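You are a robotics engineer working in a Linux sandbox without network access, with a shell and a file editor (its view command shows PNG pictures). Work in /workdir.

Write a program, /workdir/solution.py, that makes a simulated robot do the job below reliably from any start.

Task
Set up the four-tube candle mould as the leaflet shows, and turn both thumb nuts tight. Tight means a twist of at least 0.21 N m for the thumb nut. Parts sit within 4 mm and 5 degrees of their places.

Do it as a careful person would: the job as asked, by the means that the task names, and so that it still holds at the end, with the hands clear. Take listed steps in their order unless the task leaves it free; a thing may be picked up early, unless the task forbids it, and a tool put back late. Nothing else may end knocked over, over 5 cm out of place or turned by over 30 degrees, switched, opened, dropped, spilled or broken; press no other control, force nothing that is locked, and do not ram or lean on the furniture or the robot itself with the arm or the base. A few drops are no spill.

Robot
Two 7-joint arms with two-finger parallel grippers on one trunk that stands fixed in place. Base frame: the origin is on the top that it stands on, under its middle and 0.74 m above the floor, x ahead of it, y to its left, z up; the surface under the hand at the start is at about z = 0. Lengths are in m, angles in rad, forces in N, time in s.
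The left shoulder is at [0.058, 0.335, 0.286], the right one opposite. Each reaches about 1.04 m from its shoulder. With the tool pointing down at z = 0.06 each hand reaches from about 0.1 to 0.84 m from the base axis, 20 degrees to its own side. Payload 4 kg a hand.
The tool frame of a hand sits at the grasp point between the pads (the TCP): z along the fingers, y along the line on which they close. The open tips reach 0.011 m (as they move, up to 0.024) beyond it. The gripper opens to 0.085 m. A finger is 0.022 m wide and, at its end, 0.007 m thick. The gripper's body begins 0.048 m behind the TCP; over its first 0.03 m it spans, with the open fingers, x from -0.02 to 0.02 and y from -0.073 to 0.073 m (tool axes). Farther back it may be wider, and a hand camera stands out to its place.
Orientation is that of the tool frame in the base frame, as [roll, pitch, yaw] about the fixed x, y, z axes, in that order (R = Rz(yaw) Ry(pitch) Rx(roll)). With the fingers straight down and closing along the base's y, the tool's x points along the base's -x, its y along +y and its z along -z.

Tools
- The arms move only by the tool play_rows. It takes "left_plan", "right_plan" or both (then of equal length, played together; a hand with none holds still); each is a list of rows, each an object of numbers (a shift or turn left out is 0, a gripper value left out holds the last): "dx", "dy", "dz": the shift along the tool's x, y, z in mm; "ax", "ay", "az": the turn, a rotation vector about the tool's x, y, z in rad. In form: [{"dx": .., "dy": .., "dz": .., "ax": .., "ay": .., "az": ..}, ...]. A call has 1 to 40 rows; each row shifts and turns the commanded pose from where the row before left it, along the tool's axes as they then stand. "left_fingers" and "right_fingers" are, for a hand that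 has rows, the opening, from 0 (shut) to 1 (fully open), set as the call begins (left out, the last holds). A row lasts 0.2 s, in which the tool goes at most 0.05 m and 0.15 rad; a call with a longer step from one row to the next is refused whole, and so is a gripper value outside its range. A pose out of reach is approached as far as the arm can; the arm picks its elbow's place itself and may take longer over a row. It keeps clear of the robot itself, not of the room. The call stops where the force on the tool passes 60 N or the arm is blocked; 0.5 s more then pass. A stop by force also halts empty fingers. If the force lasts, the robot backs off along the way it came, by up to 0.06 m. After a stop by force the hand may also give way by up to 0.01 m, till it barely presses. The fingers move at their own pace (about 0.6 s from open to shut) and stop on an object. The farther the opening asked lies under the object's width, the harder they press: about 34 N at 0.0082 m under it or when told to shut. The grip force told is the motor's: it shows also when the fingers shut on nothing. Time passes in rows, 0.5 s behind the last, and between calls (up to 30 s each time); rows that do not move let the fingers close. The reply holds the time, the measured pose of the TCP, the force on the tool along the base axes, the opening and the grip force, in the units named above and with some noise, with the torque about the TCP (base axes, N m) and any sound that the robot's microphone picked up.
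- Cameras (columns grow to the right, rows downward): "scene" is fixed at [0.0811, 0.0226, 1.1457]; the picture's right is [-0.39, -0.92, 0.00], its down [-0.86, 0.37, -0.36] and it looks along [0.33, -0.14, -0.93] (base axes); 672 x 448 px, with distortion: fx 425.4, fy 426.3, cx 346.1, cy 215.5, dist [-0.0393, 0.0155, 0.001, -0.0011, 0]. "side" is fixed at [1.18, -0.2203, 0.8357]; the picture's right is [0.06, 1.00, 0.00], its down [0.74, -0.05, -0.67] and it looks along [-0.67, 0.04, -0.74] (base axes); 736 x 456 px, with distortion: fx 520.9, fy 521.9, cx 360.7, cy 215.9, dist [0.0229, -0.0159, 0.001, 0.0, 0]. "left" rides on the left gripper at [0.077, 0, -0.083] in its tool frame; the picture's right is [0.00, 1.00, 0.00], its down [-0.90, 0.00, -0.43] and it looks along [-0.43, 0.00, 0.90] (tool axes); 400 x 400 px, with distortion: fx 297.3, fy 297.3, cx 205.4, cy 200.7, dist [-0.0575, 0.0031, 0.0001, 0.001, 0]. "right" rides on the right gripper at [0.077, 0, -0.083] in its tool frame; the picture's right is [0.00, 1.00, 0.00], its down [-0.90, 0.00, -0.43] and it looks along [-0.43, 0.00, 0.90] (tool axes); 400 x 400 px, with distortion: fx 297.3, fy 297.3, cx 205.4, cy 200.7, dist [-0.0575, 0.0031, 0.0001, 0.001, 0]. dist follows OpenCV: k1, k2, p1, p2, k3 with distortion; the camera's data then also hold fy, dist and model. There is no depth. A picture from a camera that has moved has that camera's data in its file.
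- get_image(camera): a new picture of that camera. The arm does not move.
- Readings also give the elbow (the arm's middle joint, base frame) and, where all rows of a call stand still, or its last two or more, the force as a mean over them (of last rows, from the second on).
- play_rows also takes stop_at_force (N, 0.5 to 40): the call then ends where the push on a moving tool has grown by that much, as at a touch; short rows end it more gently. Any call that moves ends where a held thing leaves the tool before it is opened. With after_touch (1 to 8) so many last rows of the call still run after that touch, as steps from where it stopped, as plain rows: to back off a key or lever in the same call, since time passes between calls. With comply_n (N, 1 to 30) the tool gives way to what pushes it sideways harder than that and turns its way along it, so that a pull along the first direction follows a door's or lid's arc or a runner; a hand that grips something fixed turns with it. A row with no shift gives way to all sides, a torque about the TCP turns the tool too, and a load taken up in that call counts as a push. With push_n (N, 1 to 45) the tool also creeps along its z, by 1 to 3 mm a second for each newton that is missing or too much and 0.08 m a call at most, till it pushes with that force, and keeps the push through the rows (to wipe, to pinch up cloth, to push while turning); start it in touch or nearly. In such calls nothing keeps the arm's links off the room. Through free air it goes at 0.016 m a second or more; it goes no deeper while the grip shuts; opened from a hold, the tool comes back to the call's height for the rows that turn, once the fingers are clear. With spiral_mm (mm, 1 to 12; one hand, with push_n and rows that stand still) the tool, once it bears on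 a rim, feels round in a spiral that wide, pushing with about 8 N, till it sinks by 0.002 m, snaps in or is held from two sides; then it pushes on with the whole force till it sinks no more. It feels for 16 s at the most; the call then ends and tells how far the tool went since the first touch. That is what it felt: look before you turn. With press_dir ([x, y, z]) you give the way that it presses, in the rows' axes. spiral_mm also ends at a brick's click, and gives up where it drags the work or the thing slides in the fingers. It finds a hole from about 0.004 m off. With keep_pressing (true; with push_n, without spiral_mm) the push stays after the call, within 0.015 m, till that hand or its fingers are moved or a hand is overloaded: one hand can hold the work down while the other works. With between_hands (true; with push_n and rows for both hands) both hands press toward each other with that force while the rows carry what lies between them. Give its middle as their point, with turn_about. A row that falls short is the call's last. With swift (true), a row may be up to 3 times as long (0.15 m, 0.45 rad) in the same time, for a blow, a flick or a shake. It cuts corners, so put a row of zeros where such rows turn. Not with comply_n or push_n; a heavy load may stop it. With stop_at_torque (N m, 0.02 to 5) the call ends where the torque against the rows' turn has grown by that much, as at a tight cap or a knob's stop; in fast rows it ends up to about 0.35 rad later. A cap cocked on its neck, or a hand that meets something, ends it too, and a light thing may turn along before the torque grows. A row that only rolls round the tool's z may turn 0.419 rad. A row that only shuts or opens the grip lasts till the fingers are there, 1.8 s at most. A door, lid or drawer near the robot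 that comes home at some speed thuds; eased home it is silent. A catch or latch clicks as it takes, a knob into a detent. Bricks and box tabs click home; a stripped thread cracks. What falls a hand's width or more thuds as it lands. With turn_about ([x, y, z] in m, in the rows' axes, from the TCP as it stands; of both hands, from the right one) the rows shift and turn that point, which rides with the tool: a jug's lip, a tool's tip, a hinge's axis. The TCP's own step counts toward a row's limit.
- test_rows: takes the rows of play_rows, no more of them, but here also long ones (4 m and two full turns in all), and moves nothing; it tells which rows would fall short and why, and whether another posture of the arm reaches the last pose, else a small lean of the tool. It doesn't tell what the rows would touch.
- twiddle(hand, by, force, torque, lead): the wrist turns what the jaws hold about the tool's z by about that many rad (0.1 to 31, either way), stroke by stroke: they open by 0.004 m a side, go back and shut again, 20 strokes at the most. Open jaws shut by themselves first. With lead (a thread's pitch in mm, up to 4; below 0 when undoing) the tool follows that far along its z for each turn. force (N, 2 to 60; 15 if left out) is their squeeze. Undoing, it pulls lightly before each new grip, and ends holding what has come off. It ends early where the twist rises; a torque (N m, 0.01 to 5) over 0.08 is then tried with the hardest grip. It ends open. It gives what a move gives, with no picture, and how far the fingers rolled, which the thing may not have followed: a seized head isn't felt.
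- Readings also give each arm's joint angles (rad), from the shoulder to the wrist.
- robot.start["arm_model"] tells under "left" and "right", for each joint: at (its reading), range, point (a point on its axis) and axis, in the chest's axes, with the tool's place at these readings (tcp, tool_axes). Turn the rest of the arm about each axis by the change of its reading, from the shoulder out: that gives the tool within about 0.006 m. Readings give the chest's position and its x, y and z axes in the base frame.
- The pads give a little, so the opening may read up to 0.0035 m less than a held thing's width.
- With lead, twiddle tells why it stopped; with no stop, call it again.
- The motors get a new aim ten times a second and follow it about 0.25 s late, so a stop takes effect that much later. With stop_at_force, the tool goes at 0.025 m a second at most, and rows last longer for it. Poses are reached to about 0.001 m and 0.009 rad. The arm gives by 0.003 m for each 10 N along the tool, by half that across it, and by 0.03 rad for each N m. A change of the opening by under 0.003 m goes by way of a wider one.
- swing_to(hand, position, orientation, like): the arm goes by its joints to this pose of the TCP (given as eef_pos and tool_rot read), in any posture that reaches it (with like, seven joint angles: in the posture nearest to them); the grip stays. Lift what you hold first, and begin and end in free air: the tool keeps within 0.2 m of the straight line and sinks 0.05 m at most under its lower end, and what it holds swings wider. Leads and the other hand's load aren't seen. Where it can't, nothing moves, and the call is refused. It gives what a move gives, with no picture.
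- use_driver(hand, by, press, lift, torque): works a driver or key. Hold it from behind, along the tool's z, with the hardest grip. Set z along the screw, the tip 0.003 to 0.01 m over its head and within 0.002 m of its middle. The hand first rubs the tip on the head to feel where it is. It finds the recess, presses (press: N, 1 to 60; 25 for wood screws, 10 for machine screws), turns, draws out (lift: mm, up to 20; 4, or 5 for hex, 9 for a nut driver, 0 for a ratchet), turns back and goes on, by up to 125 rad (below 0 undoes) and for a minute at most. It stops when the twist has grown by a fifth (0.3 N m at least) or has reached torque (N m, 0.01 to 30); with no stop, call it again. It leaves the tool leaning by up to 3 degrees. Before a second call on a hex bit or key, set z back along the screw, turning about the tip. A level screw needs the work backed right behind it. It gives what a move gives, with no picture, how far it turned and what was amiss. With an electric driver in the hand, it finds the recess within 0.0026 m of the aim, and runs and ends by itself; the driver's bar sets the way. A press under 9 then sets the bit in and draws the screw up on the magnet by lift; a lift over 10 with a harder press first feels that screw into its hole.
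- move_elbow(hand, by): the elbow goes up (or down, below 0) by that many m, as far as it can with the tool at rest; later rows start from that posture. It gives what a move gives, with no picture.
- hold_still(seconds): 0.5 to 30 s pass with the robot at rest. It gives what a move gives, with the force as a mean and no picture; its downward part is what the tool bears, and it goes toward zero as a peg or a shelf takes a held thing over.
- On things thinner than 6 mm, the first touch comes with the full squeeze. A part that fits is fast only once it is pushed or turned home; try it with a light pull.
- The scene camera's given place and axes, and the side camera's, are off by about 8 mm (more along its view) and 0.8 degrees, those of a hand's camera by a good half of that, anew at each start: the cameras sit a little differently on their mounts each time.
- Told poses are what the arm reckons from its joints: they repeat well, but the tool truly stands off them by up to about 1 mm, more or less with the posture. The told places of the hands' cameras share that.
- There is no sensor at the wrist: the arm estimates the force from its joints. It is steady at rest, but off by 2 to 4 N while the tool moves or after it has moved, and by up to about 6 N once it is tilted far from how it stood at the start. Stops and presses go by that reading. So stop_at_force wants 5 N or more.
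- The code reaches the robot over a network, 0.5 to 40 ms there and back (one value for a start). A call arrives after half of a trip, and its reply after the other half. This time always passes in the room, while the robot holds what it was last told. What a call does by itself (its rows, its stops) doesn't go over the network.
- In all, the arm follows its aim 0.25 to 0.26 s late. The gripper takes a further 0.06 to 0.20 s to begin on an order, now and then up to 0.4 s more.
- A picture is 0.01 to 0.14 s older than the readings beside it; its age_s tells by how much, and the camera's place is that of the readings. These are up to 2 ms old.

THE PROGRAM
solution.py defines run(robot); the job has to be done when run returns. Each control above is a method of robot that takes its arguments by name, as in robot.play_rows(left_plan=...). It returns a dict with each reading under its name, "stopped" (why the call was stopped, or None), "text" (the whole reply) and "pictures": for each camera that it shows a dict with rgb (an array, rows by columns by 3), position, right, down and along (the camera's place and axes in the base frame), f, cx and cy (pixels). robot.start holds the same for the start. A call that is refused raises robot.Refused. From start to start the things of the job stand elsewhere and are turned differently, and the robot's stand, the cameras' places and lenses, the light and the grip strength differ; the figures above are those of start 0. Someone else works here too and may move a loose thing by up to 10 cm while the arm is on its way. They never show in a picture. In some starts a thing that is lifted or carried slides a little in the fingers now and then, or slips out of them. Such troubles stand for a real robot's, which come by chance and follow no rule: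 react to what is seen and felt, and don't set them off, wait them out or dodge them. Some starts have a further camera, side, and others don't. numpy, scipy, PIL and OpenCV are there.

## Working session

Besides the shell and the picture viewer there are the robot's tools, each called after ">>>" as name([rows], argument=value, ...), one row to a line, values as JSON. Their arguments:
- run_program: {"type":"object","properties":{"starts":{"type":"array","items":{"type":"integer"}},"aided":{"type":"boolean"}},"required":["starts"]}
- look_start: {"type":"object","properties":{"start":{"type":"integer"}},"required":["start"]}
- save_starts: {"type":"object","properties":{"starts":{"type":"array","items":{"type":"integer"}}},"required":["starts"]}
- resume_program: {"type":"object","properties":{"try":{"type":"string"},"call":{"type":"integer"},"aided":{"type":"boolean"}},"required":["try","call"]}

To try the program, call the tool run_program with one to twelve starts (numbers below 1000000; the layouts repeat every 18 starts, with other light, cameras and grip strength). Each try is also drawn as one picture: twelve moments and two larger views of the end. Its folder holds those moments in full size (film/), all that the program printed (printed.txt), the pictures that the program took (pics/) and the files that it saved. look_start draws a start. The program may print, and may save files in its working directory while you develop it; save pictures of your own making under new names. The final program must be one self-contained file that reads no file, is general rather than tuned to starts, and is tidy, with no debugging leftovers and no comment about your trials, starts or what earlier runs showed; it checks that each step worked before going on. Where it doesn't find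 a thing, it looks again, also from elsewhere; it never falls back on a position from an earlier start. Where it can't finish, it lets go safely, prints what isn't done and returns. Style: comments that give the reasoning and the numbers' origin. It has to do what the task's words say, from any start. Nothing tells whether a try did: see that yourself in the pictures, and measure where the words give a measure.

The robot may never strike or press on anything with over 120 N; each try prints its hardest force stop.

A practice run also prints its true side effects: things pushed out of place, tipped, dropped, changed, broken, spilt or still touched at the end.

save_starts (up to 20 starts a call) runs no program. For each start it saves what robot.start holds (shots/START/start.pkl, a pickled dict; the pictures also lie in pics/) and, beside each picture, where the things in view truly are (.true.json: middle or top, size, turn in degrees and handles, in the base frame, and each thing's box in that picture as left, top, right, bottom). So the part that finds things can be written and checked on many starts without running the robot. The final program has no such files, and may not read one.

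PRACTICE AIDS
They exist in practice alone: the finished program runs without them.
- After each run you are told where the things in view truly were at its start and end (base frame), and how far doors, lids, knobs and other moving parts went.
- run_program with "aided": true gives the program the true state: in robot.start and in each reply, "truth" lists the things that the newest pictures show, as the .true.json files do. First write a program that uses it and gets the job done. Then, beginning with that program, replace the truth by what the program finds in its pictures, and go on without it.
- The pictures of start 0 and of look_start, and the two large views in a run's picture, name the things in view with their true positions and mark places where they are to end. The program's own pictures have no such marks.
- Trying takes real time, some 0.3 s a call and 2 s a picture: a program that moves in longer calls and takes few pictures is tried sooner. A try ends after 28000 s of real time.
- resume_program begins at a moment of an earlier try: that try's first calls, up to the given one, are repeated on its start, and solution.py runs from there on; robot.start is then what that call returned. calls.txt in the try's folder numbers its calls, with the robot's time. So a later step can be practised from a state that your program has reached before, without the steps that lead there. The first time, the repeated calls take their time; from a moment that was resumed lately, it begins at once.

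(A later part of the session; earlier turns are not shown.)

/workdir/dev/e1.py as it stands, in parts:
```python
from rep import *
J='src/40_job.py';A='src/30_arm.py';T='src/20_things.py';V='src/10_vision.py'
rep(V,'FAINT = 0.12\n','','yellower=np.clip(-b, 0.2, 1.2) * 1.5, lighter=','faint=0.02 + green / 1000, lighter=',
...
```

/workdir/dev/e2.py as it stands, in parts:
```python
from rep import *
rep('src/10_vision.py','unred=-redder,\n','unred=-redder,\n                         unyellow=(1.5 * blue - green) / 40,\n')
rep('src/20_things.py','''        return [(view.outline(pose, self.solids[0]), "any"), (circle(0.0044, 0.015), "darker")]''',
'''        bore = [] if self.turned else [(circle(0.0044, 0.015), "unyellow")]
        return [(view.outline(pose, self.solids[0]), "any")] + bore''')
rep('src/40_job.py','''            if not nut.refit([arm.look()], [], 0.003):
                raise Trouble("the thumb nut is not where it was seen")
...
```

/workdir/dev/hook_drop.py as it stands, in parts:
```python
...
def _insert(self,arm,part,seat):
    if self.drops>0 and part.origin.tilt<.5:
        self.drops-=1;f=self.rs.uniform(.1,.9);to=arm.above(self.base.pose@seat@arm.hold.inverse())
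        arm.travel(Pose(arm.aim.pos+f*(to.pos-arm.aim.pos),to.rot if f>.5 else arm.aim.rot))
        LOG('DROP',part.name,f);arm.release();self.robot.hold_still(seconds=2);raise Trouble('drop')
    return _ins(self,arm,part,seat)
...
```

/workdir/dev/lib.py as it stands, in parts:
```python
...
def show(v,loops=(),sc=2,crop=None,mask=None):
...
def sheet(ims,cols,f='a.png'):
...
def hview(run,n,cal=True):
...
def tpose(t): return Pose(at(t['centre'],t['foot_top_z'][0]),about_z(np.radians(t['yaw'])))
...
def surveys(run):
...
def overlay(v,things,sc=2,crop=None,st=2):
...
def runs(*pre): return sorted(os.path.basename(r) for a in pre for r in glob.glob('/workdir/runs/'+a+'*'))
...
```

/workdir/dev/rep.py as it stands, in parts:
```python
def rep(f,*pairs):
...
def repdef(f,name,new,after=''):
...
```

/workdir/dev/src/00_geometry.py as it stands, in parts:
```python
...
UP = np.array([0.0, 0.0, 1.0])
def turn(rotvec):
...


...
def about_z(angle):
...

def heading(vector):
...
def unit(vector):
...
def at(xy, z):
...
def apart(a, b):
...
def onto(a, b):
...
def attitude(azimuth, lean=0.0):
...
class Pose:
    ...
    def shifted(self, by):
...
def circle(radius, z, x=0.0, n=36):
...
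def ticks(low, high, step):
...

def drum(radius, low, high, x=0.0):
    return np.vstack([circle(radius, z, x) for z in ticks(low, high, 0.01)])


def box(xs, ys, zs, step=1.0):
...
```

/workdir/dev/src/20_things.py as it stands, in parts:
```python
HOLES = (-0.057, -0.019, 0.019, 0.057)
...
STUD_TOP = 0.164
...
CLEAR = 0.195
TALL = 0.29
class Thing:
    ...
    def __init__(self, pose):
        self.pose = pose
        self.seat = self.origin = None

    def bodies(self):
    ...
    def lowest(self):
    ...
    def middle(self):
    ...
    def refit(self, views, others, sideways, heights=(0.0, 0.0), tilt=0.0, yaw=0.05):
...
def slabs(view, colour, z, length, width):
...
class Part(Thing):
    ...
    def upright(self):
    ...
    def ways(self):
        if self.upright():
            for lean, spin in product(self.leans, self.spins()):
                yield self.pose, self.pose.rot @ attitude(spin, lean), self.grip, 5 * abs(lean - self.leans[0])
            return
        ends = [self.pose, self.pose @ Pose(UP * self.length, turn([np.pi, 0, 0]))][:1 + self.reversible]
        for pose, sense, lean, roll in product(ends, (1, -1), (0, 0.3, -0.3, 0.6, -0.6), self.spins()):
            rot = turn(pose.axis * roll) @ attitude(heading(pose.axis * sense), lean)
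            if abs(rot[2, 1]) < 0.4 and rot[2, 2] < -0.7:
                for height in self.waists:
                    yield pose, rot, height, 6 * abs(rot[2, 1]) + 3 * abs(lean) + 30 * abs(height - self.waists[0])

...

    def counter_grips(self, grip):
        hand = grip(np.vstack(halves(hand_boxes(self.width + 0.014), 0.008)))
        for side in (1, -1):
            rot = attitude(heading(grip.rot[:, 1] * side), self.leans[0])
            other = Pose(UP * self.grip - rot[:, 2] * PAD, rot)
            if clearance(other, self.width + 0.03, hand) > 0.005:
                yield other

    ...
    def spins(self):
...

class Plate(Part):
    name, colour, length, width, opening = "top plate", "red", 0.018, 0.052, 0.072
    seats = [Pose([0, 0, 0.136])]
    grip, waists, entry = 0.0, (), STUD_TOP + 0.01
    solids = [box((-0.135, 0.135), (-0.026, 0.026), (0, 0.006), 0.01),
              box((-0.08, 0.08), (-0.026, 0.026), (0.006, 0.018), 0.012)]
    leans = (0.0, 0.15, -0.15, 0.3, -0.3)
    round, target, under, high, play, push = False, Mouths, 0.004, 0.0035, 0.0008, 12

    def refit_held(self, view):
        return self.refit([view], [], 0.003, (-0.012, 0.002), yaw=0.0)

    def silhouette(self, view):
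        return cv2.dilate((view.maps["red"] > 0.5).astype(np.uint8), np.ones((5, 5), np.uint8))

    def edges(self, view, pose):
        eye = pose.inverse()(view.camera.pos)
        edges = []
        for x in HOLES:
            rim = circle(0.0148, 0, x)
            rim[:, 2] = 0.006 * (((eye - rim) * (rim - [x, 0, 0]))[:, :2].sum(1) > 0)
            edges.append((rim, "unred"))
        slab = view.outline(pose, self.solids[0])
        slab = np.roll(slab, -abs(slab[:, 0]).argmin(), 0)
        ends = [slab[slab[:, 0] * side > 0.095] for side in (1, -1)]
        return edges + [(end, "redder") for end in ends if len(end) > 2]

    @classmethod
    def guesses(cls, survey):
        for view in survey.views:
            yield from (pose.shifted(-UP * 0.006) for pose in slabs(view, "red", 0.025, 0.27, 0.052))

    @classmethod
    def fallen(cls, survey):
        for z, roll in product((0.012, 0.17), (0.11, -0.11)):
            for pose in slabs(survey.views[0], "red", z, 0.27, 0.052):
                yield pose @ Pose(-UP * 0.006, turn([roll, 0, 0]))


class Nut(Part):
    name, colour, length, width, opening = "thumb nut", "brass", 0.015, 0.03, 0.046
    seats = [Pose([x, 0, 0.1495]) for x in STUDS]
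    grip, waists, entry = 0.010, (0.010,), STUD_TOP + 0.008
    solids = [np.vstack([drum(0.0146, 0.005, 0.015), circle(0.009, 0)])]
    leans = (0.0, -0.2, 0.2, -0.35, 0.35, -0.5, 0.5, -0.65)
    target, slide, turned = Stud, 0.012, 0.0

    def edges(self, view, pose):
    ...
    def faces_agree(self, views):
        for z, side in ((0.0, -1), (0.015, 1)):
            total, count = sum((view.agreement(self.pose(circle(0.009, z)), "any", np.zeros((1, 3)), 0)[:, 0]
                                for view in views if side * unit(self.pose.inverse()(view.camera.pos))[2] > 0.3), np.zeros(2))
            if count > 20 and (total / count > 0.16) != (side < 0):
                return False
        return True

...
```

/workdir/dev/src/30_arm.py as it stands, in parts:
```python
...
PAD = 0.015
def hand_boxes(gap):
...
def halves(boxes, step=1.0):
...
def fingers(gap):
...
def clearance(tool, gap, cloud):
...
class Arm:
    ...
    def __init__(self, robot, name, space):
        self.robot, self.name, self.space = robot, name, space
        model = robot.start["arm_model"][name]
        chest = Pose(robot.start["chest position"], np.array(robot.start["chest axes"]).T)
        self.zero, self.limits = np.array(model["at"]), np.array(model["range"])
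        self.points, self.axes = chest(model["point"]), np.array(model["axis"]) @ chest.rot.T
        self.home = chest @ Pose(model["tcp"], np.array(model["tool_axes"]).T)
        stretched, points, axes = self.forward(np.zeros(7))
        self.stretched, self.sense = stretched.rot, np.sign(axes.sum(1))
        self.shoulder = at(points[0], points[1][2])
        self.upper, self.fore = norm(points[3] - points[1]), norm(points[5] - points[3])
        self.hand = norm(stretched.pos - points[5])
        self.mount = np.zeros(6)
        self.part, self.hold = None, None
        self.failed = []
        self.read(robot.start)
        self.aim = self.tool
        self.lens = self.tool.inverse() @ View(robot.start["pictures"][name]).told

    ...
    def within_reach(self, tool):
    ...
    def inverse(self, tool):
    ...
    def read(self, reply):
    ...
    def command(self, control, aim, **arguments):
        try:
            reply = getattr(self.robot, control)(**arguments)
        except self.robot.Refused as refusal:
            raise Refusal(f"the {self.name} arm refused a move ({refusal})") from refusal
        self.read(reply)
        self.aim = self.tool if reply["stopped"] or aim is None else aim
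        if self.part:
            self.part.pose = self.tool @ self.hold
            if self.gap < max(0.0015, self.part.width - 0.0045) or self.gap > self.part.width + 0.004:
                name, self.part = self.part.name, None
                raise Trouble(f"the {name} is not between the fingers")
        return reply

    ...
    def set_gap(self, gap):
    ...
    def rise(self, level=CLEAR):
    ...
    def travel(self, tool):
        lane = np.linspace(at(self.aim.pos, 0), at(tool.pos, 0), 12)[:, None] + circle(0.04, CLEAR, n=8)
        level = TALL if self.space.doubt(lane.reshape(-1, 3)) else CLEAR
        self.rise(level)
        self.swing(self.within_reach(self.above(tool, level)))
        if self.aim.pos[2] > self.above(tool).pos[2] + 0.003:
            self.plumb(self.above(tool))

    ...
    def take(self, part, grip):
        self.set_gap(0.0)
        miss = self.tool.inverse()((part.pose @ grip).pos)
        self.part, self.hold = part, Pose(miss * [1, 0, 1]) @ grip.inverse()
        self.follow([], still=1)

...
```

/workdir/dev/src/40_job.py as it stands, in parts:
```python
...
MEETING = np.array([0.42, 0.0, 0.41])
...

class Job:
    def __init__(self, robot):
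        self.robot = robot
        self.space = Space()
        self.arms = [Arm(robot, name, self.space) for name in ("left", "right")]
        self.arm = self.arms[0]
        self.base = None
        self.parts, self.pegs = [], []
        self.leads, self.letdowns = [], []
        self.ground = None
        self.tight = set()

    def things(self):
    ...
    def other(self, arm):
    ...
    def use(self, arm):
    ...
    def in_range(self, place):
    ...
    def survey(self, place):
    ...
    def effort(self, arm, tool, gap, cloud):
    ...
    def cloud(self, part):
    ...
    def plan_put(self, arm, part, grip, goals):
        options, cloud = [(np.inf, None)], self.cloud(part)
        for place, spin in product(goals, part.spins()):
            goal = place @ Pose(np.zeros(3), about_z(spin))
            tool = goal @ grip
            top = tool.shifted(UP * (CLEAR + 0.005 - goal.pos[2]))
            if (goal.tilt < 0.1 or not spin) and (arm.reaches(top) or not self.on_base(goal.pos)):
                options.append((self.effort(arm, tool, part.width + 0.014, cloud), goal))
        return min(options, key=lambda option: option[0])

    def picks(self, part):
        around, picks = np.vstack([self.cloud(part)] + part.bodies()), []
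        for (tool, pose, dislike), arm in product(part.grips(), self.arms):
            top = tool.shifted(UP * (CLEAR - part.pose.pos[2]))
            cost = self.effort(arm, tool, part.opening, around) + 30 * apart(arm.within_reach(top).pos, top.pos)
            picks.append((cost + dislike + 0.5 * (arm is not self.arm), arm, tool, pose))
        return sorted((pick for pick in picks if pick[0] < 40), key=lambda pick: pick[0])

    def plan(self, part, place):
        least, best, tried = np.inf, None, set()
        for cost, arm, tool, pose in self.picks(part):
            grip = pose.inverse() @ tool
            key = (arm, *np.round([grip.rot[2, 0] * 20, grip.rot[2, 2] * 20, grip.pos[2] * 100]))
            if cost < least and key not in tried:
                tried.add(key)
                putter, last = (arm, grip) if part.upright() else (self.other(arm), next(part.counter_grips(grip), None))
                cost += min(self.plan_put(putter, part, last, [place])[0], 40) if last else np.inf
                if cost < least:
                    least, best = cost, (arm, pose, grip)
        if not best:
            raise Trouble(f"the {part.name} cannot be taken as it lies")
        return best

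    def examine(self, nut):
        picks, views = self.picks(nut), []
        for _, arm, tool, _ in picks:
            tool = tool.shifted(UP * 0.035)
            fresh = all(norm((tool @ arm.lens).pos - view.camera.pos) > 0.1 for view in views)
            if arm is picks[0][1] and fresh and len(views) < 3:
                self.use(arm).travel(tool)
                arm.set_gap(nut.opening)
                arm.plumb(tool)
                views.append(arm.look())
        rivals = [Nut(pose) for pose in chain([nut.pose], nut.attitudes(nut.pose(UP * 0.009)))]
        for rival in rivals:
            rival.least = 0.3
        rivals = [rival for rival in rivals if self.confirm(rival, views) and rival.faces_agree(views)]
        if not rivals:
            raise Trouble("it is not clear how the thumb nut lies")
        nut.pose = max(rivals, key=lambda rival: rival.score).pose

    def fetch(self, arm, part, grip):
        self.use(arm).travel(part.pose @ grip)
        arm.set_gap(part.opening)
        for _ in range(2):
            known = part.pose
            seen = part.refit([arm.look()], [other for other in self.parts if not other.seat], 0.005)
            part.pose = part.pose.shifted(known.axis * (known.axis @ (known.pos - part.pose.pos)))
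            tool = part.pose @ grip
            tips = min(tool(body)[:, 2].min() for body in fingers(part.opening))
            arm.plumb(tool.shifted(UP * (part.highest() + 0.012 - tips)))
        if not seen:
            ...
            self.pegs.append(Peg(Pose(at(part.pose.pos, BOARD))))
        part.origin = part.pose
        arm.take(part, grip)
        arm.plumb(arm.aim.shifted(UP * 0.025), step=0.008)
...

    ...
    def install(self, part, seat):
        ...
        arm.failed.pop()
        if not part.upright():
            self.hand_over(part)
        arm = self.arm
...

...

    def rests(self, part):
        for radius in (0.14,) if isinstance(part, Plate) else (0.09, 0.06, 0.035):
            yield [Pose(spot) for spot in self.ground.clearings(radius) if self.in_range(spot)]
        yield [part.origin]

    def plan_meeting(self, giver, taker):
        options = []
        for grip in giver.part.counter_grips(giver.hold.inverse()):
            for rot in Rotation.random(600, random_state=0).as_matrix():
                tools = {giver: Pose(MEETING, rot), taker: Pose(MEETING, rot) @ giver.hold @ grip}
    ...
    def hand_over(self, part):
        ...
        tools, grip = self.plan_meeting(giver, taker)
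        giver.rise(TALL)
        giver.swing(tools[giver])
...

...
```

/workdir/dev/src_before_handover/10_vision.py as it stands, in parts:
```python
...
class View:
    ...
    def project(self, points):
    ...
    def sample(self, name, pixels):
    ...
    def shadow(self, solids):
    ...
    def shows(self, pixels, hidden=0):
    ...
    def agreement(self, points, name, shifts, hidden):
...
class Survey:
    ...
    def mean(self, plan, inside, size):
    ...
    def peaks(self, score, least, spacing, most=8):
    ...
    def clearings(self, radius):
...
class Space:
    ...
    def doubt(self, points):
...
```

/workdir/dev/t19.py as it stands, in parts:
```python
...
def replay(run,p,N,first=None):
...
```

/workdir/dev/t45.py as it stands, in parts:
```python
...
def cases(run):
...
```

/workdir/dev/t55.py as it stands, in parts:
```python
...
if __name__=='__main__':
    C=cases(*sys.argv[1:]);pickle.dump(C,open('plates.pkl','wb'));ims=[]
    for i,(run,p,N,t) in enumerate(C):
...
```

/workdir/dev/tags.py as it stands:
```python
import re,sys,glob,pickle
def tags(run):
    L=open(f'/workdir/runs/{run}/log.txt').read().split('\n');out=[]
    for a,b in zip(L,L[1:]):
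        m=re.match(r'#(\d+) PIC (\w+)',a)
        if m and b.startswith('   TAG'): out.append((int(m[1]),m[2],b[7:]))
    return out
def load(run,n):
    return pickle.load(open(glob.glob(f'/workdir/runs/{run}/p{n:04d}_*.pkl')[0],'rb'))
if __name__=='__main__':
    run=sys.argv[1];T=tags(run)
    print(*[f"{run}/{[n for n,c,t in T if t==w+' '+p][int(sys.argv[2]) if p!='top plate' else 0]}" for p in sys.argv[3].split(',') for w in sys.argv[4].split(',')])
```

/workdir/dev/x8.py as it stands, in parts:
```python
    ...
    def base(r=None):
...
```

View /workdir/dev/a.png

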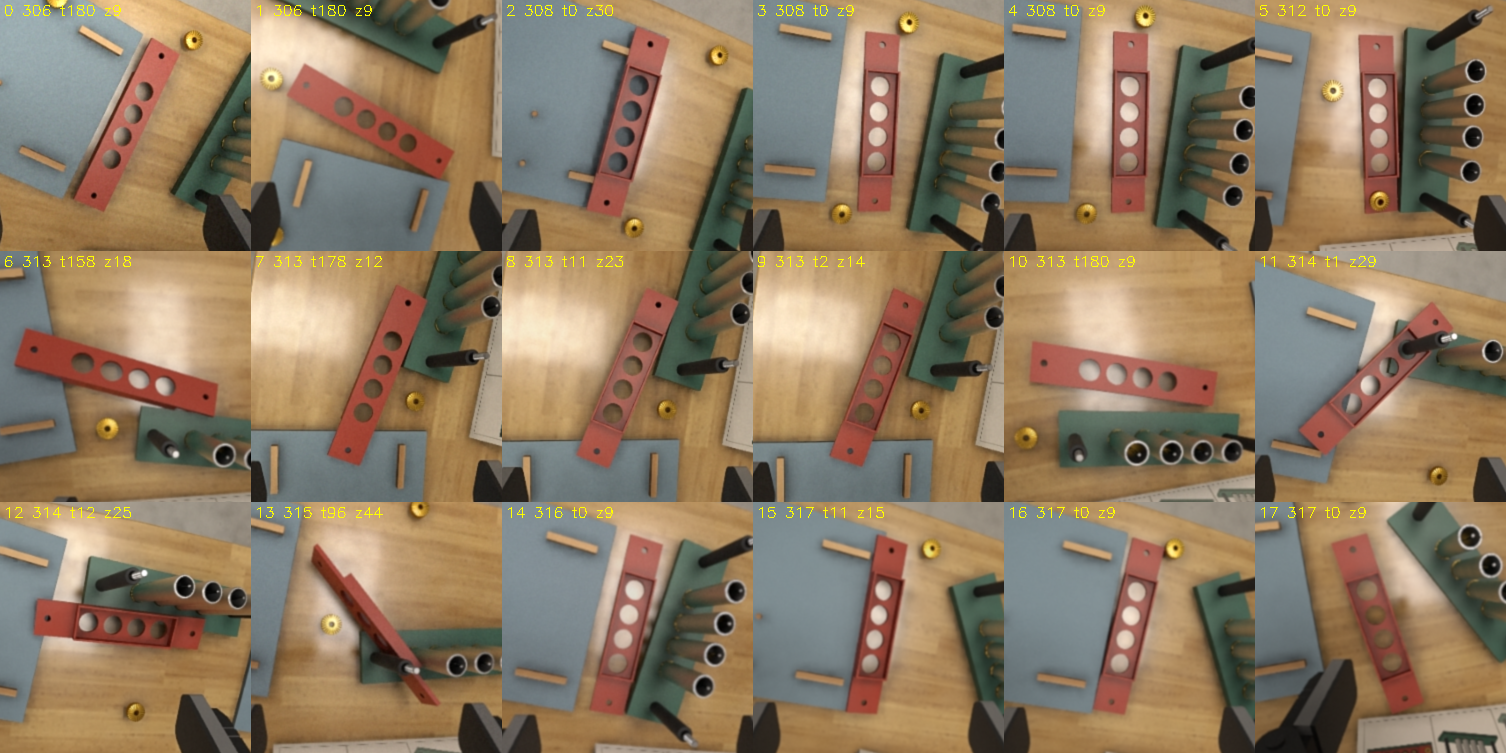

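```bash
cd /workdir/dev; export OMP_NUM_THREADS=1; cat t37.py; head -20 t28.py; for r in ../runs/0{19,20,21,22,23}_*; do echo -n "${r:9:2}/${r:17}: "; grep -a -h -e "cannot be" -e "GAVE" -e "^Stopped" $r/printed.txt | grep -v "top plate" | sort | uniq -c | sed 's/  */ /g; s/Looking again: the //' | tr '\n' ';'; echo; done | grep ";"; grep -a -h "^DROP" ../runs/0{19,20,21}_*/log.txt | cut -d' ' -f2 | sort | uniq -c
```

```text
# plan the restaging of all fallen things
from lib import *
from t19 import replay
from multiprocessing import Pool
C=[c for c in pickle.load(open('cases.pkl','rb')) if sys.argv[1] in c[3]['name'] and c[3]['tilt']>20 and c[4]<=int((sys.argv+[1])[2]) and not(c[3]['tilt']>175 and c[3]['centre'][2]>.05)]
def one(c):
    run,p,N,t,_=c;j,V,log=replay(run,p,N,KIND[t['name']]);K=KIND[t['name']];s=f"{run[1:3]}/{run[9:]}/{N[0]} "
    if not j.ground.covers(np.array(t['centre'])): return ''
    q=next((q for q in j.parts if type(q) is K and norm(q.middle()-t['centre'])<.02),None)
    if not q: return s+'MISS; '
    try:
        arm,q.pose,grip=j.plan(q,j.base.pose@j.vacant(K)[0]);arm.part=q;arm.hold=grip.inverse();tools,g=j.plan_meeting(arm,j.other(arm))
    except Trouble as e: return s+'NOPLAN; '
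    return s+f'{arm.name[0]} {np.pi-(q.pose@grip).tilt:.1f} h{grip.pos[2]*1e3:.0f} s'+' '.join('%.1f/%.1f'%(a.strain(t),a.strain(t@Pose(-UP*.1))) for a,t in tools.items())+'; '
if __name__=='__main__': print(''.join(Pool(2).map(one,C)))
# t28.py name [maxcount] : replay the surveys with fallen things
from lib import *
from t19 import replay
from multiprocessing import Pool
C=[c for c in pickle.load(open('cases.pkl','rb')) if sys.argv[1] in c[3]['name'] and c[3]['tilt']>5 and c[4]<=int((sys.argv+[1])[2]) and not(c[3]['tilt']>175 and c[3]['centre'][2]>.05)]
S=int(os.environ.get("S",170))
def one(c):
    run,p,N,t,_=c;j,V,log=replay(run,p,N,KIND[t['name']]);K=KIND[t['name']];c=np.array(t['centre'])
    if not j.ground.covers(c): return None
    P=[q for q in j.parts if type(q) is K and norm(q.middle()-c)<.045 and not(q.seat and t['tilt']>10)];L=[q for q in log if type(q) is K and norm(q.middle()-c)<.06]
    q=max(P or L,key=lambda q:getattr(q,'score',0),default=None);s=f"{run[1:3]}/{run[9:]}/{N[0]} t{t['tilt']} ";good=False
    if q:
        dt=np.degrees(q.pose.tilt)-t['tilt']
        if q.reversible: dt=min(dt,180-np.degrees(q.pose.tilt)-t['tilt'],key=abs)
        e=q.middle()-c;al=e@q.pose.axis;ac=norm(e-al*q.pose.axis);good=bool(P) and ac<.004 and abs(al)<.005 and abs(dt)<3+5*(K is Nut)
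        s+='%s q%.2f ac%.0f z%.0f al%.0f dt%.0f'%('' if P else 'REJ',getattr(q,'score',0),ac*1e3,e[2]*1e3,al*1e3,dt)
    ims=[]
    for v in V:
        r=int(max(.03,K.length*.7,.16*(K is Plate))*297/norm(v.camera.pos-c));ims.append(overlay(v,[q] if q else [],S/(2*r+1),(v.project(c),r),3)[:S-1,:S-1])
    im=np.hstack(ims);cv2.putText(im,s,(3,14),0,.5,(255,255,255),1);return good,s,im,getattr(q,'score',0),(e[2]*1e3 if q and P else np.nan)
19/199:  1 Stopped: the thumb nut is not where it was seen.;
19/201:  1 Stopped: the thumb nut is not where it was seen.;
19/205:  1 Stopped: the thumb nut is not where it was seen.;
19/206:  1 Stopped: the thumb nut is not where it was seen.;
19/208:  1 Stopped: no thumb nut is to be seen.;
19/214:  1 Stopped: too many attempts at a thumb nut.;
20/205:  1 Stopped: too many attempts at a thumb nut.;
20/208:  6 wick pin cannot be taken as it lies.; 1 Stopped: too many attempts at a wick pin.;
21/200:  1 GAVE UP too many attempts at a thumb nut;
21/202:  1 GAVE UP too many attempts at a thumb nut;
21/203:  1 GAVE UP too many attempts at a thumb nut;
21/205:  1 Stopped: the left arm refused a move (it found no way there; nothing moved).;
21/208:  1 GAVE UP too many attempts at a thumb nut;
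21/209:  1 GAVE UP no spacer sleeve is to be seen; 1 GAVE UP too many attempts at a thumb nut; 1 wick pin cannot be taken as it lies.;
22/308:  1 spacer sleeve cannot be taken as it lies.;
22/309:  1 Stopped: no tube is to be seen.;
     17 spacer
     14 thumb
      6 top
     21 tube
     20 wick
```

```bash
cd /workdir/dev; export OMP_NUM_THREADS=1; grep -l "cases.pkl','wb" *.py; python3 t27.py 019 02 2>&1 | tail -3; for k in pin tube spacer; do python3 t37.py $k | tr ';' '\n' | awk -v k=$k '{n++} /NOPLAN|MISS/{s=s $0 ";"} END{print k, n-1, s}'; done
```

```text
t27.py
thumb nut [('19/214', 14, 145), ('20/200', 8, 180), ('20/202', 8, 180), ('20/203', 8, 180), ('20/210', 8, 180), ('20/210', 8, 180)]
mould base []
{'name': 'mould tube', 'centre': [0.583, 0.043, 0.032], 'size': [0.027, 0.027, 0.12], 'yaw': 180.0, 'tilt': 90, 'foot_top_z': [0.015, 0.049]}
pin 3 
tube 20  19/201/367 MISS;
spacer 11  20/200/312 NOPLAN; 20/209/228 MISS;
```

```bash
cd /workdir/dev; export OMP_NUM_THREADS=1; cat t27.py | head -30; python3 - <<'E'
from lib import *
C=[c for c in pickle.load(open('cases.pkl','rb')) if c[3]['name'] in('wick pin','mould tube','spacer sleeve','top plate') and c[3]['tilt']>20 and c[4]<=1]
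ims=[]
for run,p,N,t,_ in C:
    if t['name']=='top plate' and run[:3]=='023': continue
    v=hview(run,N[0]);im=show(v,[],.9,(v.project(t['centre']),100));cv2.putText(im,'%s/%s/%d t%d'%(run[1:3],run[9:],N[0],t['tilt']),(3,15),0,.45,(0,255,255));ims.append(im)
sheet(ims,8)
E
```

```text
# cases of fallen things
from lib import *
def cases(pre=('017_start198','018_start20[58]','019','020')):
    out=[]
    for run in runs(*pre):
        cnt={}
        for p,N in surveys(run):
            T={(t['name'],*t['centre']):t for n in N for t in load(run,n)['truth'] or []}
            for k,t in T.items():
                if t['name'] in KIND and t['tilt']>3 and apart(t['centre'],p)<.2:
                    key=(k[0],*np.round(np.array(k[1:])*100));cnt[key]=cnt.get(key,0)+1
                    if cnt[key]<=3: out.append((run,p,N,t,cnt[key]))
    return out
if __name__=='__main__':
    C=cases();pickle.dump(C,open('cases.pkl','wb'));print(len(C))
    for name in KIND:
        print(name,[(c[0][1:3]+'/'+c[0][9:],int(c[3]['centre'][2]*1e3),c[3]['tilt']) for c in C if c[3]['name']==name and c[4]==1])
    print(C[0][3])
```

View /workdir/dev/a.png

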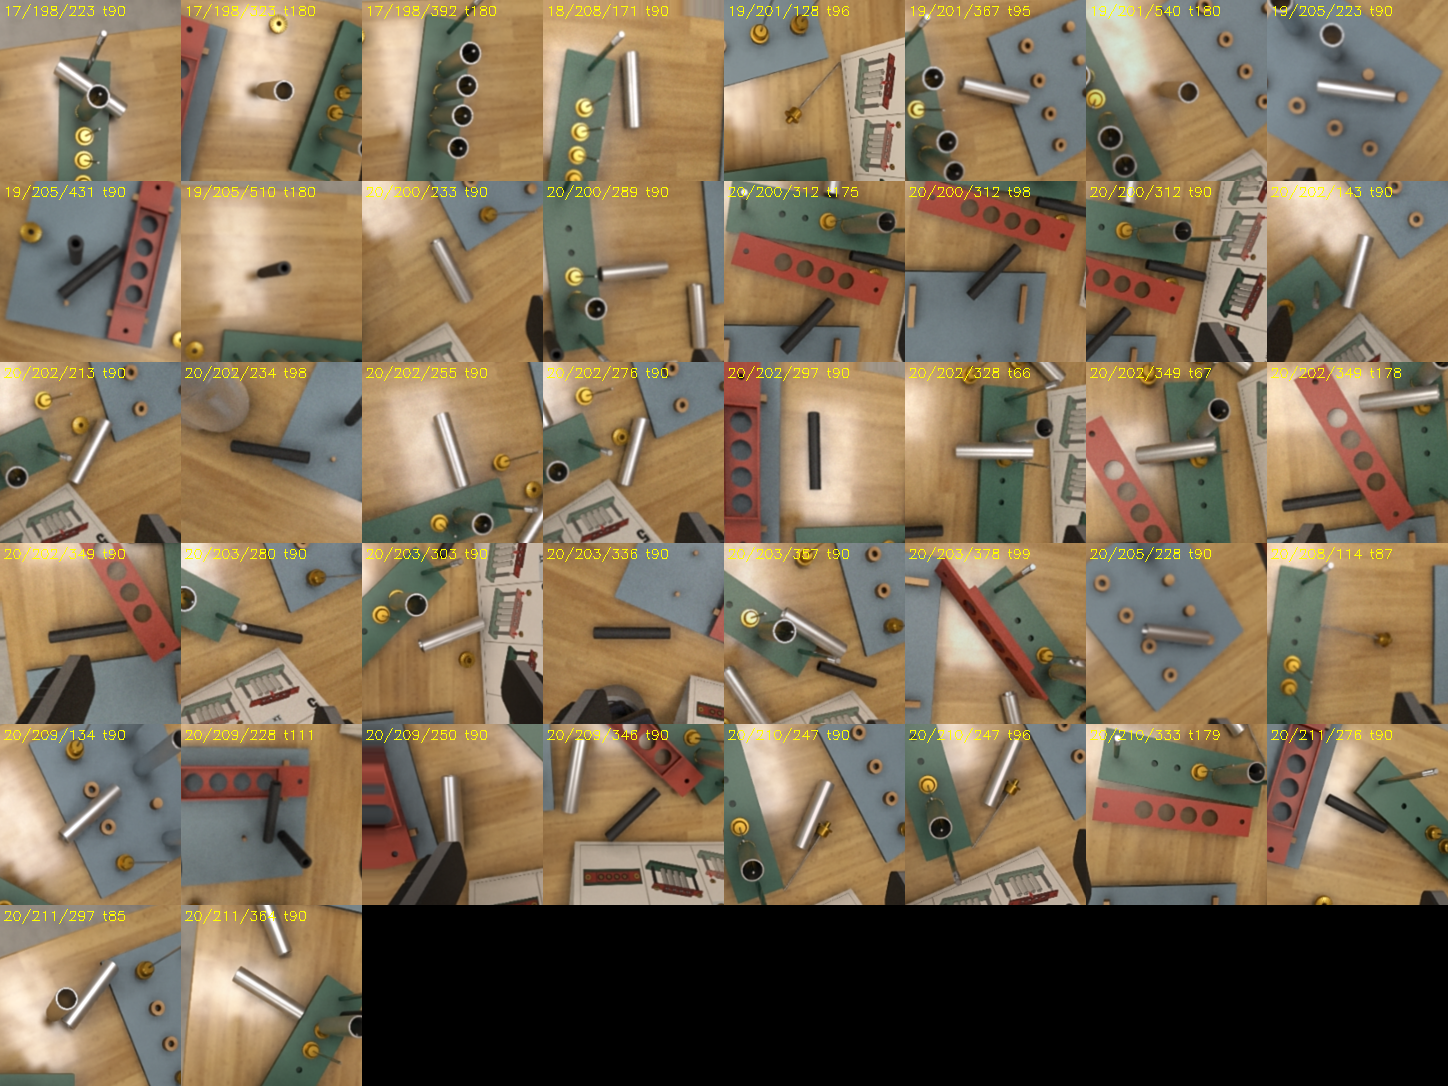

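```bash
cd /workdir/dev; export OMP_NUM_THREADS=1; cp -r src src_before_plate; python3 - <<'E'
from rep import *
import re
f='src/20_things.py'
s=open(f).read()
a=s.index('class Plate(Part):');b=s.index('class Nut(Part):')
s=s[:a]+'''class Plate(Part):
    name, colour, length, width, opening = "top plate", "red", 0.018, 0.052, 0.072
    seats = [Pose([0, 0, 0.136])]
    entry = STUD_TOP + 0.01
    solids = [solid[(abs(solid[:, :2]) > [0.075, 0.025]).any(1)] for solid in (
        box((-0.135, 0.135), (-0.026, 0.026), (0, 0.006), 0.01), box((-0.08, 0.08), (-0.026, 0.026), (0, 0.018), 0.01))]
    leans = (0.0, 0.08, -0.08, 0.18, -0.18, 0.3, -0.3)
    round, target, under, high, play, push = False, Mouths, 0.004, 0.0035, 0.0008, 12

    def edges(self, view, pose):
        eye = pose.inverse()(view.camera.pos)
        facing, edges = unit(eye)[2], []
        for x in HOLES if abs(facing) > 0.4 else ():
            rim = circle(0.0148, 0, x)[::int(np.sign(facing))]
            rim[:, 2] = 0.006 * (((eye - rim) * (rim - [x, 0, 0]))[:, :2].sum(1) * facing > 0)
            edges.append((rim, "unred"))
        slab, pan = [view.outline(pose, solid) for solid in self.solids]
        outline = stretches(slab, abs(slab[:, 0]) > 0.095)
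        if abs(facing) < 0.6:
            outline += stretches(pan, abs(pan[:, 0]) < 0.075)
        return edges + [(stretch, "redder") for stretch in outline]

    def walls(self, views):
        shifts = ticks(-0.006, 0.006, 0.001)[:, None] * self.pose.rot[:, 0]
        scores = []
        for view, x in product(views, (-0.0785, 0.0785)):
            facing = unit(self.pose.inverse()(view.camera.pos))[2]
            wall = np.linspace((x, -0.02, 0.018 * (facing > 0)), (x, 0.02, 0.018 * (facing > 0)), 12)
            total, count = view.agreement(self.pose(wall), "any", shifts, 0)
            scores.append((total / 12).max())
        return np.median(scores)

    def tint(self, views):
        return 1.0

    def refit_held(self, view):
        return self.refit([view], [], 0.005, (-0.012, 0.006), 0.02, 0.0)

    def silhouette(self, view):
        return cv2.dilate((view.maps["red"] > 0.5).astype(np.uint8), np.ones((5, 5), np.uint8))

    def jaws(self, grip):
        return super().jaws(grip) if abs(grip.rot[1, 1]) > 0.7 else (0.018, 0.031)

    def ways(self):
        spots = ([0, 0, 0], [0, -0.021, 0.009], [0, 0, 0.005], [0, 0.021, 0.009])
        for face, spin, lean, x in product(range(4), range(4), self.leans, (0.0, 0.038, -0.038)):
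            rot = self.pose.rot @ turn([face * np.pi / 2, 0, 0]) @ attitude(spin * np.pi / 2, lean)
            if rot[2, 2] < -0.7 and not (spin % 2 and (face % 2 or abs(lean) > 0.1)):
                yield self.pose, rot, np.add(spots[face], [x, 0, 0]), 5 * abs(lean) + 100 * abs(x) + 6 * (spin % 2)

    def second_grips(self, grip):
        return [Pose([x, 0, PAD], attitude(spin)) for x, spin in product((0.0, 0.015, -0.015), self.spins())]

    @classmethod
    def guesses(cls, survey):
        for view in survey.views:
            yield from (pose.shifted(-UP * 0.006) for pose in slabs(view, "red", 0.025, 0.27, 0.052))

    @classmethod
    def fallen(cls, survey):
        for bar, pitch, roll in product(survey.bars("red", 0.026, 0.27, (0.012, 0.045, 0.15)), (0, 0.3, -0.3), range(8)):
            rot = about_z(heading(bar.axis)) @ turn([0, pitch, 0]) @ turn([0.11 + roll * np.pi / 4, 0, 0])
            yield Pose(bar(UP * 0.135) - rot[:, 2] * 0.006, rot)


'''+s[b:]
open(f,'w').write(s)
rep(f,'yield self.pose, self.pose.rot @ attitude(spin, lean), self.grip,','yield self.pose, self.pose.rot @ attitude(spin, lean), UP * self.grip,',
'yield pose, rot, height, 6','yield pose, rot, UP * height, 6')
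repdef(f,'grips','''
    def jaws(self, grip):
        return self.width, self.opening

    def grips(self):
        floor = self.lowest() - self.under
        for pose, rot, spot, dislike in self.ways():
            tool = Pose(pose(spot) - rot[:, 2] * PAD, rot)
            tips = min(tool(body)[:, 2].min() for gap in self.jaws(pose.inverse() @ tool) for body in fingers(gap))
            yield pose, pose.inverse() @ tool.shifted(UP * max(0.0, floor - tips)), dislike
''')
repdef(f,'counter_grips','''
    def second_grips(self, grip):
        rots = [attitude(heading(grip.rot[:, 1] * side), self.leans[0]) for side in (1, -1)]
        return [Pose(UP * self.grip - rot[:, 2] * PAD, rot) for rot in rots]

    def counter_grips(self, grip):
        hand = grip(np.vstack(halves(hand_boxes(self.jaws(grip)[0] + 0.014), 0.008)))
        return (other for other in self.second_grips(grip) if clearance(other, self.width + 0.03, hand) > 0.005)
''')
rep('src/00_geometry.py','def drum(','''def stretches(loop, keep):
    order = np.roll(np.arange(len(loop)), -keep.argmin())
    pieces = np.split(order, np.flatnonzero(np.diff(keep[order])) + 1)
    return [loop[piece] for piece in pieces if keep[piece[0]] and len(piece) > 2]


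def drum(''')
repdef('src/10_vision.py','bars','''
    def bars(self, name, radius, length, levels=(0.02, 0.04)):
        half, size = length / 2, length / 2 + 0.015
        for z in levels:
            plans = np.array([view.sample(name, view.project(self.grid + UP * z)) for view in self.views])
            plan, angles, scores = plans.mean(0), np.arange(24) * np.pi / 24, []
            for c, s in zip(np.cos(angles), np.sin(angles)):
                left, bar, right = [self.mean(plan, lambda x, y: (abs(c * x + s * y) < half)
                                              & (abs((c * y - s * x) / radius - side) < 0.7), size) for side in (-2, 0, 2)]
                beyond = self.mean(plan, lambda x, y: (abs(abs(c * x + s * y) - half - 0.008) < 0.006)
                                   & (abs(c * y - s * x) < 0.7 * radius), size)
                scores.append(bar - 0.75 * np.maximum(left, right) - 0.25 * beyond)
            for cell in self.peaks(np.max(scores, 0), 0.15, length / 3, 5):
                axis = about_z(angles[np.argmax([score[cell] for score in scores])])[:, 0]
                yield Pose(at(self.grid[cell], z - 0.004) - axis * half, onto(UP, axis))
''')
f='src/30_arm.py'
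rep(f,'self.part, self.hold = None, None','self.part, self.hold, self.width = None, None, 0.0',
'self.part.width - 0.0045) or self.gap > self.part.width + 0.004','self.width - 0.0045) or self.gap > self.width + 0.004',
'self.part, self.hold = part, Pose(miss * [1, 0, 1]) @ grip.inverse()','self.part, self.hold, self.width = part, Pose(miss * [1, 0, 1]) @ grip.inverse(), part.jaws(grip)[0]',
'level = TALL if self.space.doubt(lane.reshape(-1, 3)) else CLEAR','level = TALL if self.space.doubt(lane.reshape(-1, 3)) or self.aim.axis[2] > -0.6 else CLEAR')
f='src/40_job.py'
rep(f,'self.effort(arm, tool, part.width + 0.014, cloud)','self.effort(arm, tool, part.jaws(grip)[0] + 0.014, cloud)',
'''        for _, arm, tool, _ in picks:
            tool = tool.shifted(UP * 0.035)''','''        for _, arm, pose, grip in picks:
            tool = (pose @ grip).shifted(UP * 0.035)''',
'''        self.use(arm).travel(part.pose @ grip)
        arm.set_gap(part.opening)''','''        opening = part.jaws(grip)[1]
        self.use(arm).travel(part.pose @ grip)
        arm.set_gap(opening)''','fingers(part.opening)','fingers(opening)',
'        part.origin = part.pose\n','        self.origins.setdefault(type(part), []).append(part.pose)\n',
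'        self.ground = None\n','        self.ground = None\n        self.origins = {}\n',
'        if not part.upright():\n            self.hand_over','        if not from_above(grip):\n            self.hand_over',
'class Job:','''def from_above(grip):
    return grip.axis[2] < -0.75


class Job:''','giver.rise(TALL)','giver.rise(TALL if part.round else MEETING[2])')
rep('src/20_things.py','self.seat = self.origin = None','self.seat = None')
repdef(f,'picks','''
    def picks(self, part):
        around, picks = np.vstack([self.cloud(part)] + part.bodies()), []
        for (pose, grip, dislike), arm in product(part.grips(), self.arms):
            tool = pose @ grip
            top = tool.shifted(UP * (CLEAR - part.pose.pos[2]))
            cost = self.effort(arm, tool, part.jaws(grip)[1], around) + 30 * apart(arm.within_reach(top).pos, top.pos)
            picks.append((cost + dislike + 0.5 * (arm is not self.arm), arm, pose, grip))
        return sorted((pick for pick in picks if pick[0] < 40), key=lambda pick: pick[0])
''')
rep(f,'''        for cost, arm, tool, pose in self.picks(part):
            grip = pose.inverse() @ tool
            key = (arm, *np.round([grip.rot[2, 0] * 20, grip.rot[2, 2] * 20, grip.pos[2] * 100]))
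            if cost < least and key not in tried:''','''        for cost, arm, pose, grip in self.picks(part):
            key = (arm, *np.round([grip.rot[2, 0] * 20, grip.rot[2, 2] * 20, grip.pos[2] * 100]))
            if cost < least and not (part.round and key in tried):''','(arm, grip) if part.upright() else','(arm, grip) if from_above(grip) else')
repdef(f,'rests','''
    def rests(self, part):
        origins = self.origins[type(part)]
        if not part.round:
            yield origins[:1]
        for radius in (0.09, 0.06, 0.035) if part.round else (0.14,):
            yield [Pose(spot) for spot in self.ground.clearings(radius) if self.in_range(spot)]
        yield origins[-1:]
''')
rep('hook_drop.py','part.origin.tilt','self.origins[type(part)][-1].tilt')
E
cat > t56.py <<'E'
# recognise and plan fallen plates
from lib import *
from t19 import replay
from multiprocessing import Pool
import time
C=pickle.load(open('plates.pkl','rb'))+[c[:4] for c in pickle.load(open('cases.pkl','rb')) if c[3]['name']=='top plate' and c[4]==1]
def one(i):
    run,p,N,t=C[i];t0=time.time();j,V,log=replay(run,p,N,Plate);q=next((q for q in j.parts if type(q) is Plate),None);L=[q for q in log if type(q) is Plate]
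    s='%d t%d n%d %.0fs '%(i,t['tilt'],len(L),time.time()-t0)+('' if q else 'REJ ');q=q or max(L,key=lambda q:q.score,default=None);s+='x%d '%sum(type(r) is Plate for r in j.parts)
    if q:
        s+='q%.2f t%.0f e%s '%(q.score,np.degrees(q.pose.tilt),np.round((q.middle()-t['centre'])*1e3))+'rival %.2f '%max([r.score for r in L if abs(np.degrees(r.pose.tilt)-t['tilt'])>30],default=0)
        if hasattr(q,'walls'): s+='w%.2f '%q.walls(V)
        try:
            arm,_,g=j.plan(q,j.base.pose@Plate.seats[0]);s+='%s x%.0f face%s w%.0f'%(arm.name[0],g(UP*PAD)[0]*1e3,np.round(-g.axis,1),q.jaws(g)[0]*1e3)
            if not from_above(g): arm.part=q;arm.hold=g.inverse();s+=' taker x%.0f'%(j.plan_meeting(arm,j.other(arm))[1].pos[0]*1e3)
        except Trouble as e: s+=str(e)
    v=V[0];im=overlay(v,[q] if q else [],1,(v.project(t['centre']),125));cv2.putText(im,str(i),(3,15),0,.5,(0,255,255))
    return s,im
if __name__=='__main__':
    R=Pool(2).map(one,list(map(int,sys.argv[1:])) or range(len(C)),1);print('\n'.join(r[0] for r in R));sheet([r[1] for r in R],6)
E
python3 t56.py
```

```text
0 t180 n267 26s x2 q0.98 t177 e[ 2. -0.  1.] rival 0.98 w0.34 r x-38 face[ 0. -0. -1.] w52 taker x15
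1 t180 n244 24s x1 q0.98 t178 e[0. 1. 1.] rival 0.98 w0.36 l x38 face[ 0. -0. -1.] w52 taker x0
2 t0 n268 26s x1 q0.97 t2 e[2. 0. 1.] rival 0.97 w0.98 r x0 face[0. 0. 1.] w52
3 t0 n268 26s x1 q0.96 t0 e[ 2. -0.  0.] rival 0.96 w0.99 r x-0 face[-0. -0.  1.] w52
4 t0 n268 27s x1 q0.96 t0 e[ 2. -1.  1.] rival 0.96 w0.99 r x-0 face[-0. -0.  1.] w52
5 t0 n229 22s x1 q0.96 t1 e[-2.  0.  1.] rival 0.96 w0.99 r x-0 face[-0.   0.1  1. ] w18
6 t158 n268 27s x1 q0.97 t21 e[3. 3. 9.] rival 0.97 w0.13 l x-0 face[ 0. -0.  1.] w52
7 t178 n244 25s x1 q0.98 t2 e[ 0.  1. 11.] rival 0.98 w0.18 r x0 face[ 0.1 -0.   1. ] w52
8 t11 n244 25s x1 q0.97 t10 e[-1.  1.  0.] rival 0.97 w0.99 l x0 face[-0.1 -0.   1. ] w52
9 t2 n244 25s x1 q0.97 t177 e[-1.  0. -1.] rival 0.97 w0.99 l x38 face[ 0. -0. -1.] w52 taker x0
10 t180 n268 25s x1 q0.98 t1 e[-1.  0. 13.] rival 0.98 w0.11 l x38 face[0.1 0.  1. ] w52
11 t1 n292 27s x1 q0.97 t180 e[ -0.  -0. -10.] rival 0.97 w0.97 r x-38 face[-0.  0. -1.] w52 taker x15
12 t12 n316 29s x1 q0.97 t169 e[  2.   1. -11.] rival 0.97 w0.91 l x0 face[-0.  -0.1 -1. ] w18 taker x15
13 t96 n198 18s x2 q0.94 t98 e[-1.  1.  4.] rival 0.40 w0.76 r x38 face[ 0.  1. -0.] w18 taker x-15
14 t0 n268 27s x1 q0.97 t179 e[0. 0. 0.] rival 0.97 w0.97 r x-0 face[ 0. -0. -1.] w18 taker x-15
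15 t11 n268 27s x1 q0.95 t11 e[-1. -0. -0.] rival 0.95 w0.96 r x0 face[-0.  0.  1.] w52
16 t0 n268 27s x1 q0.96 t0 e[-1. -1.  1.] rival 0.96 w0.97 r x-0 face[-0.  0.  1.] w52
17 t0 n289 30s x1 q0.96 t2 e[-1.  0.  1.] rival 0.96 w0.95 r x-0 face[ 0. -0.  1.] w52
18 t175 n268 26s x1 q0.96 t0 e[ 0. -0. 14.] rival 0.96 w0.17 r x38 face[-0. -0.  1.] w18
19 t178 n292 29s x1 q0.96 t5 e[ 3. -2. 12.] rival 0.96 w0.19 l x-0 face[ 0.1 -0.   1. ] w52
20 t99 n170 17s x2 q0.98 t100 e[-0.  1.  0.] rival 0.44 w0.98 the top plate cannot be taken as it lies
21 t12 n186 19s x1 q0.97 t170 e[ 2.  0. -4.] rival 0.97 w0.95 r x38 face[-0.  0. -1.] w52 taker x-15
22 t179 n292 28s x1 q0.98 t176 e[ 1. -1.  2.] rival 0.98 w0.37 r x-0 face[ 0.  -0.1 -1. ] w18 taker x-15
```

```bash
cd /workdir/dev; export OMP_NUM_THREADS=1; python3 - <<'E'
from rep import *
f='src/20_things.py'
repdef(f,'walls','''
    def walls(self, views, z):
        shifts = ticks(-0.006, 0.006, 0.001)[:, None] * self.pose.rot[:, 0]
        walls = [self.pose(np.linspace((x, -0.02, z), (x, 0.02, z), 12)) for x in (-0.0785, 0.0785)]
        sums = [view.agreement(wall, "any", shifts, 0) for view, wall in product(views, walls)]
        return [total.max() / 12 for total, count in sums if count.min() == 12]
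''')
repdef(f,'tint','''
    def tint(self, views):
        for z, side in ((0.0, -1), (0.018, 1)):
            walls = self.walls(self.facing(views, side, 0.5), z)
            if walls and (np.median(walls) > 0.62) != (side > 0):
                return 0.0
        return 1.0

    def excludes(self, other):
        return isinstance(other, Plate)
''','class Plate')
rep(f,'''    def silhouette(self, view):
        return view.shadow(self.bodies())
''','''    def facing(self, views, side, least):
        return [view for view in views if side * unit(view.camera.pos - self.pose.pos) @ self.pose.axis > least]

    def silhouette(self, view):
        return view.shadow(self.bodies())
''','for view in views if side * unit(self.pose.inverse()(view.camera.pos))[2] > 0.3), np.zeros(2))','for view in self.facing(views, side, 0.3)), np.zeros(2))',
'''        for bar, pitch, roll in product(survey.bars("red", 0.026, 0.27, (0.012, 0.045, 0.15)), (0, 0.3, -0.3), range(8)):
''','''        bars = survey.bars("red", 0.026, 0.27, (0.012, 0.045, 0.09, 0.16), 1)
        for bar, pitch, roll in product(bars, (0, 1, -1), range(8)):
''','turn([0, pitch, 0])','turn([0, pitch * np.arctan(bar.pos[2] / 0.135), 0])')
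rep('src/10_vision.py','levels=(0.02, 0.04)):','levels=(0.02, 0.04), most=5):','length / 3, 5)','0.04, most)')
rep('t56.py',"s+='w%.2f '%q.walls(V)","pass")
E
python3 t56.py | cut -c1-120; cat > t57.py <<'E'
from lib import *
from multiprocessing import Pool
import t45
def one(run):
    o=[]
    A=[N for p,N in surveys(run)][:8]+[c[1] for c in t45.cases(run) if c[2]=='top plate']
    for N in A:
        V=[hview(run,n) for n in N];T=[t for v in V for t in v.truth if t['name']=='top plate']
        if len(T)==len(V) and T[0]['tilt']<3 and all(v.shows(v.project(T[0]['centre'])) for v in V):
            q=Plate(tpose(T[0]))
            if q.refit(V,[],.003,(-.003,.003)): o.append((np.median(q.walls(q.facing(V,1,.5),.018)),q.score,run,N[0],T[0]['centre'][2]))
    return o
if __name__=='__main__':
    R=sorted(sum(Pool(2).map(one,runs('017','018','019','02')),[]));print(len(R),[(round(float(r[0]),2),*r[2:]) for r in R[:8]],min(r[1] for r in R))
E
python3 t57.py
```

```text
0 t180 n99 12s x1 q0.98 t179 e[ 2. -0.  1.] rival 0.39 r x38 face[ 0. -0. -1.] w52 taker x-15
1 t180 n76 9s x1 q0.98 t178 e[0. 1. 1.] rival 0.34 l x38 face[-0. -0. -1.] w52 taker x0
2 t0 n100 11s x1 q0.97 t2 e[2. 0. 1.] rival 0.42 r x0 face[0. 0. 1.] w52
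3 t0 n76 9s x1 q0.96 t0 e[ 2. -0.  0.] rival 0.45 r x-0 face[-0. -0.  1.] w52
4 t0 n76 10s x1 q0.96 t0 e[ 2. -1.  1.] rival 0.32 r x-0 face[-0. -0.  1.] w52
5 t0 n76 10s x1 q0.96 t1 e[-2.  0.  1.] rival 0.21 r x-0 face[0.  0.1 1. ] w18
6 t158 n100 12s x1 q0.97 t162 e[-1.  1. -1.] rival 0.40 r x38 face[-0.2 -0.  -1. ] w52 taker x-15
7 t178 n100 12s x1 q0.98 t178 e[0. 1. 0.] rival 0.36 r x38 face[ 0. -0. -1.] w52 taker x-15
8 t11 n100 13s x1 q0.97 t10 e[-1.  1.  0.] rival 0.18 l x0 face[-0.1 -0.   1. ] w52
9 t2 n100 12s x1 q0.97 t3 e[-1. -0.  1.] rival 0.21 l x-0 face[ 0.1 -0.   1. ] w52
10 t180 n100 12s x1 q0.98 t179 e[-1.  0.  0.] rival 0.42 l x38 face[ 0.1 -0.  -1. ] w52 taker x0
11 t1 n100 13s x1 q0.97 t1 e[-0. -0.  0.] rival 0.26 r x-0 face[-0.2 -0.   1. ] w52
12 t12 n100 13s x1 q0.97 t10 e[ 0. -0.  2.] rival 0.34 l x38 face[0.  0.1 1. ] w18
13 t96 n72 9s x1 q0.94 t98 e[-1.  1.  4.] rival 0.40 r x38 face[ 0.  1. -0.] w18 taker x-15
14 t0 n76 10s x1 q0.97 t1 e[0. 0. 0.] rival 0.46 r x0 face[-0. -0.  1.] w18
15 t11 n100 13s x1 q0.95 t11 e[-1. -0. -0.] rival 0.39 r x0 face[-0. -0.  1.] w52
16 t0 n76 10s x1 q0.96 t0 e[-1. -1.  1.] rival 0.43 r x-0 face[-0.  0.  1.] w52
17 t0 n100 13s x1 q0.96 t2 e[-1.  0.  1.] rival 0.20 r x-0 face[-0. -0.  1.] w52
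18 t175 n100 13s x1 q0.96 t177 e[ 0. -0. -0.] rival 0.39 r x-0 face[ 0. -0. -1.] w18 taker x-15
19 t178 n100 13s x1 q0.95 t175 e[ 3. -1.  2.] rival 0.20 l x-38 face[-0. -0. -1.] w52 taker x0
20 t99 n74 10s x1 q0.98 t100 e[-0.  1.  0.] rival 0.45 the top plate cannot be taken as it lies
21 t12 n100 12s x1 q0.97 t10 e[ 0.  1. -1.] rival 0.32 r x-38 face[-0. -0.  1.] w18
22 t179 n100 11s x1 q0.98 t176 e[ 0. -1.  2.] rival 0.35 r x0 face[-0.  -0.1 -1. ] w18 taker x-15
190 [(0.88, '018_start199', 219, 0.03), (0.88, '018_start199', 245, 0.03), (0.89, '017_start199', 186, 0.03), (0.89, '020_start209', 228, 0.03), (0.9, '018_start199', 232, 0.03), (0.91, '017_start199', 156, 0.03), (0.92, '017_start199', 246, 0.03), (0.93, '022_start307', 153, 0.03)] 0.7920985644320239
```

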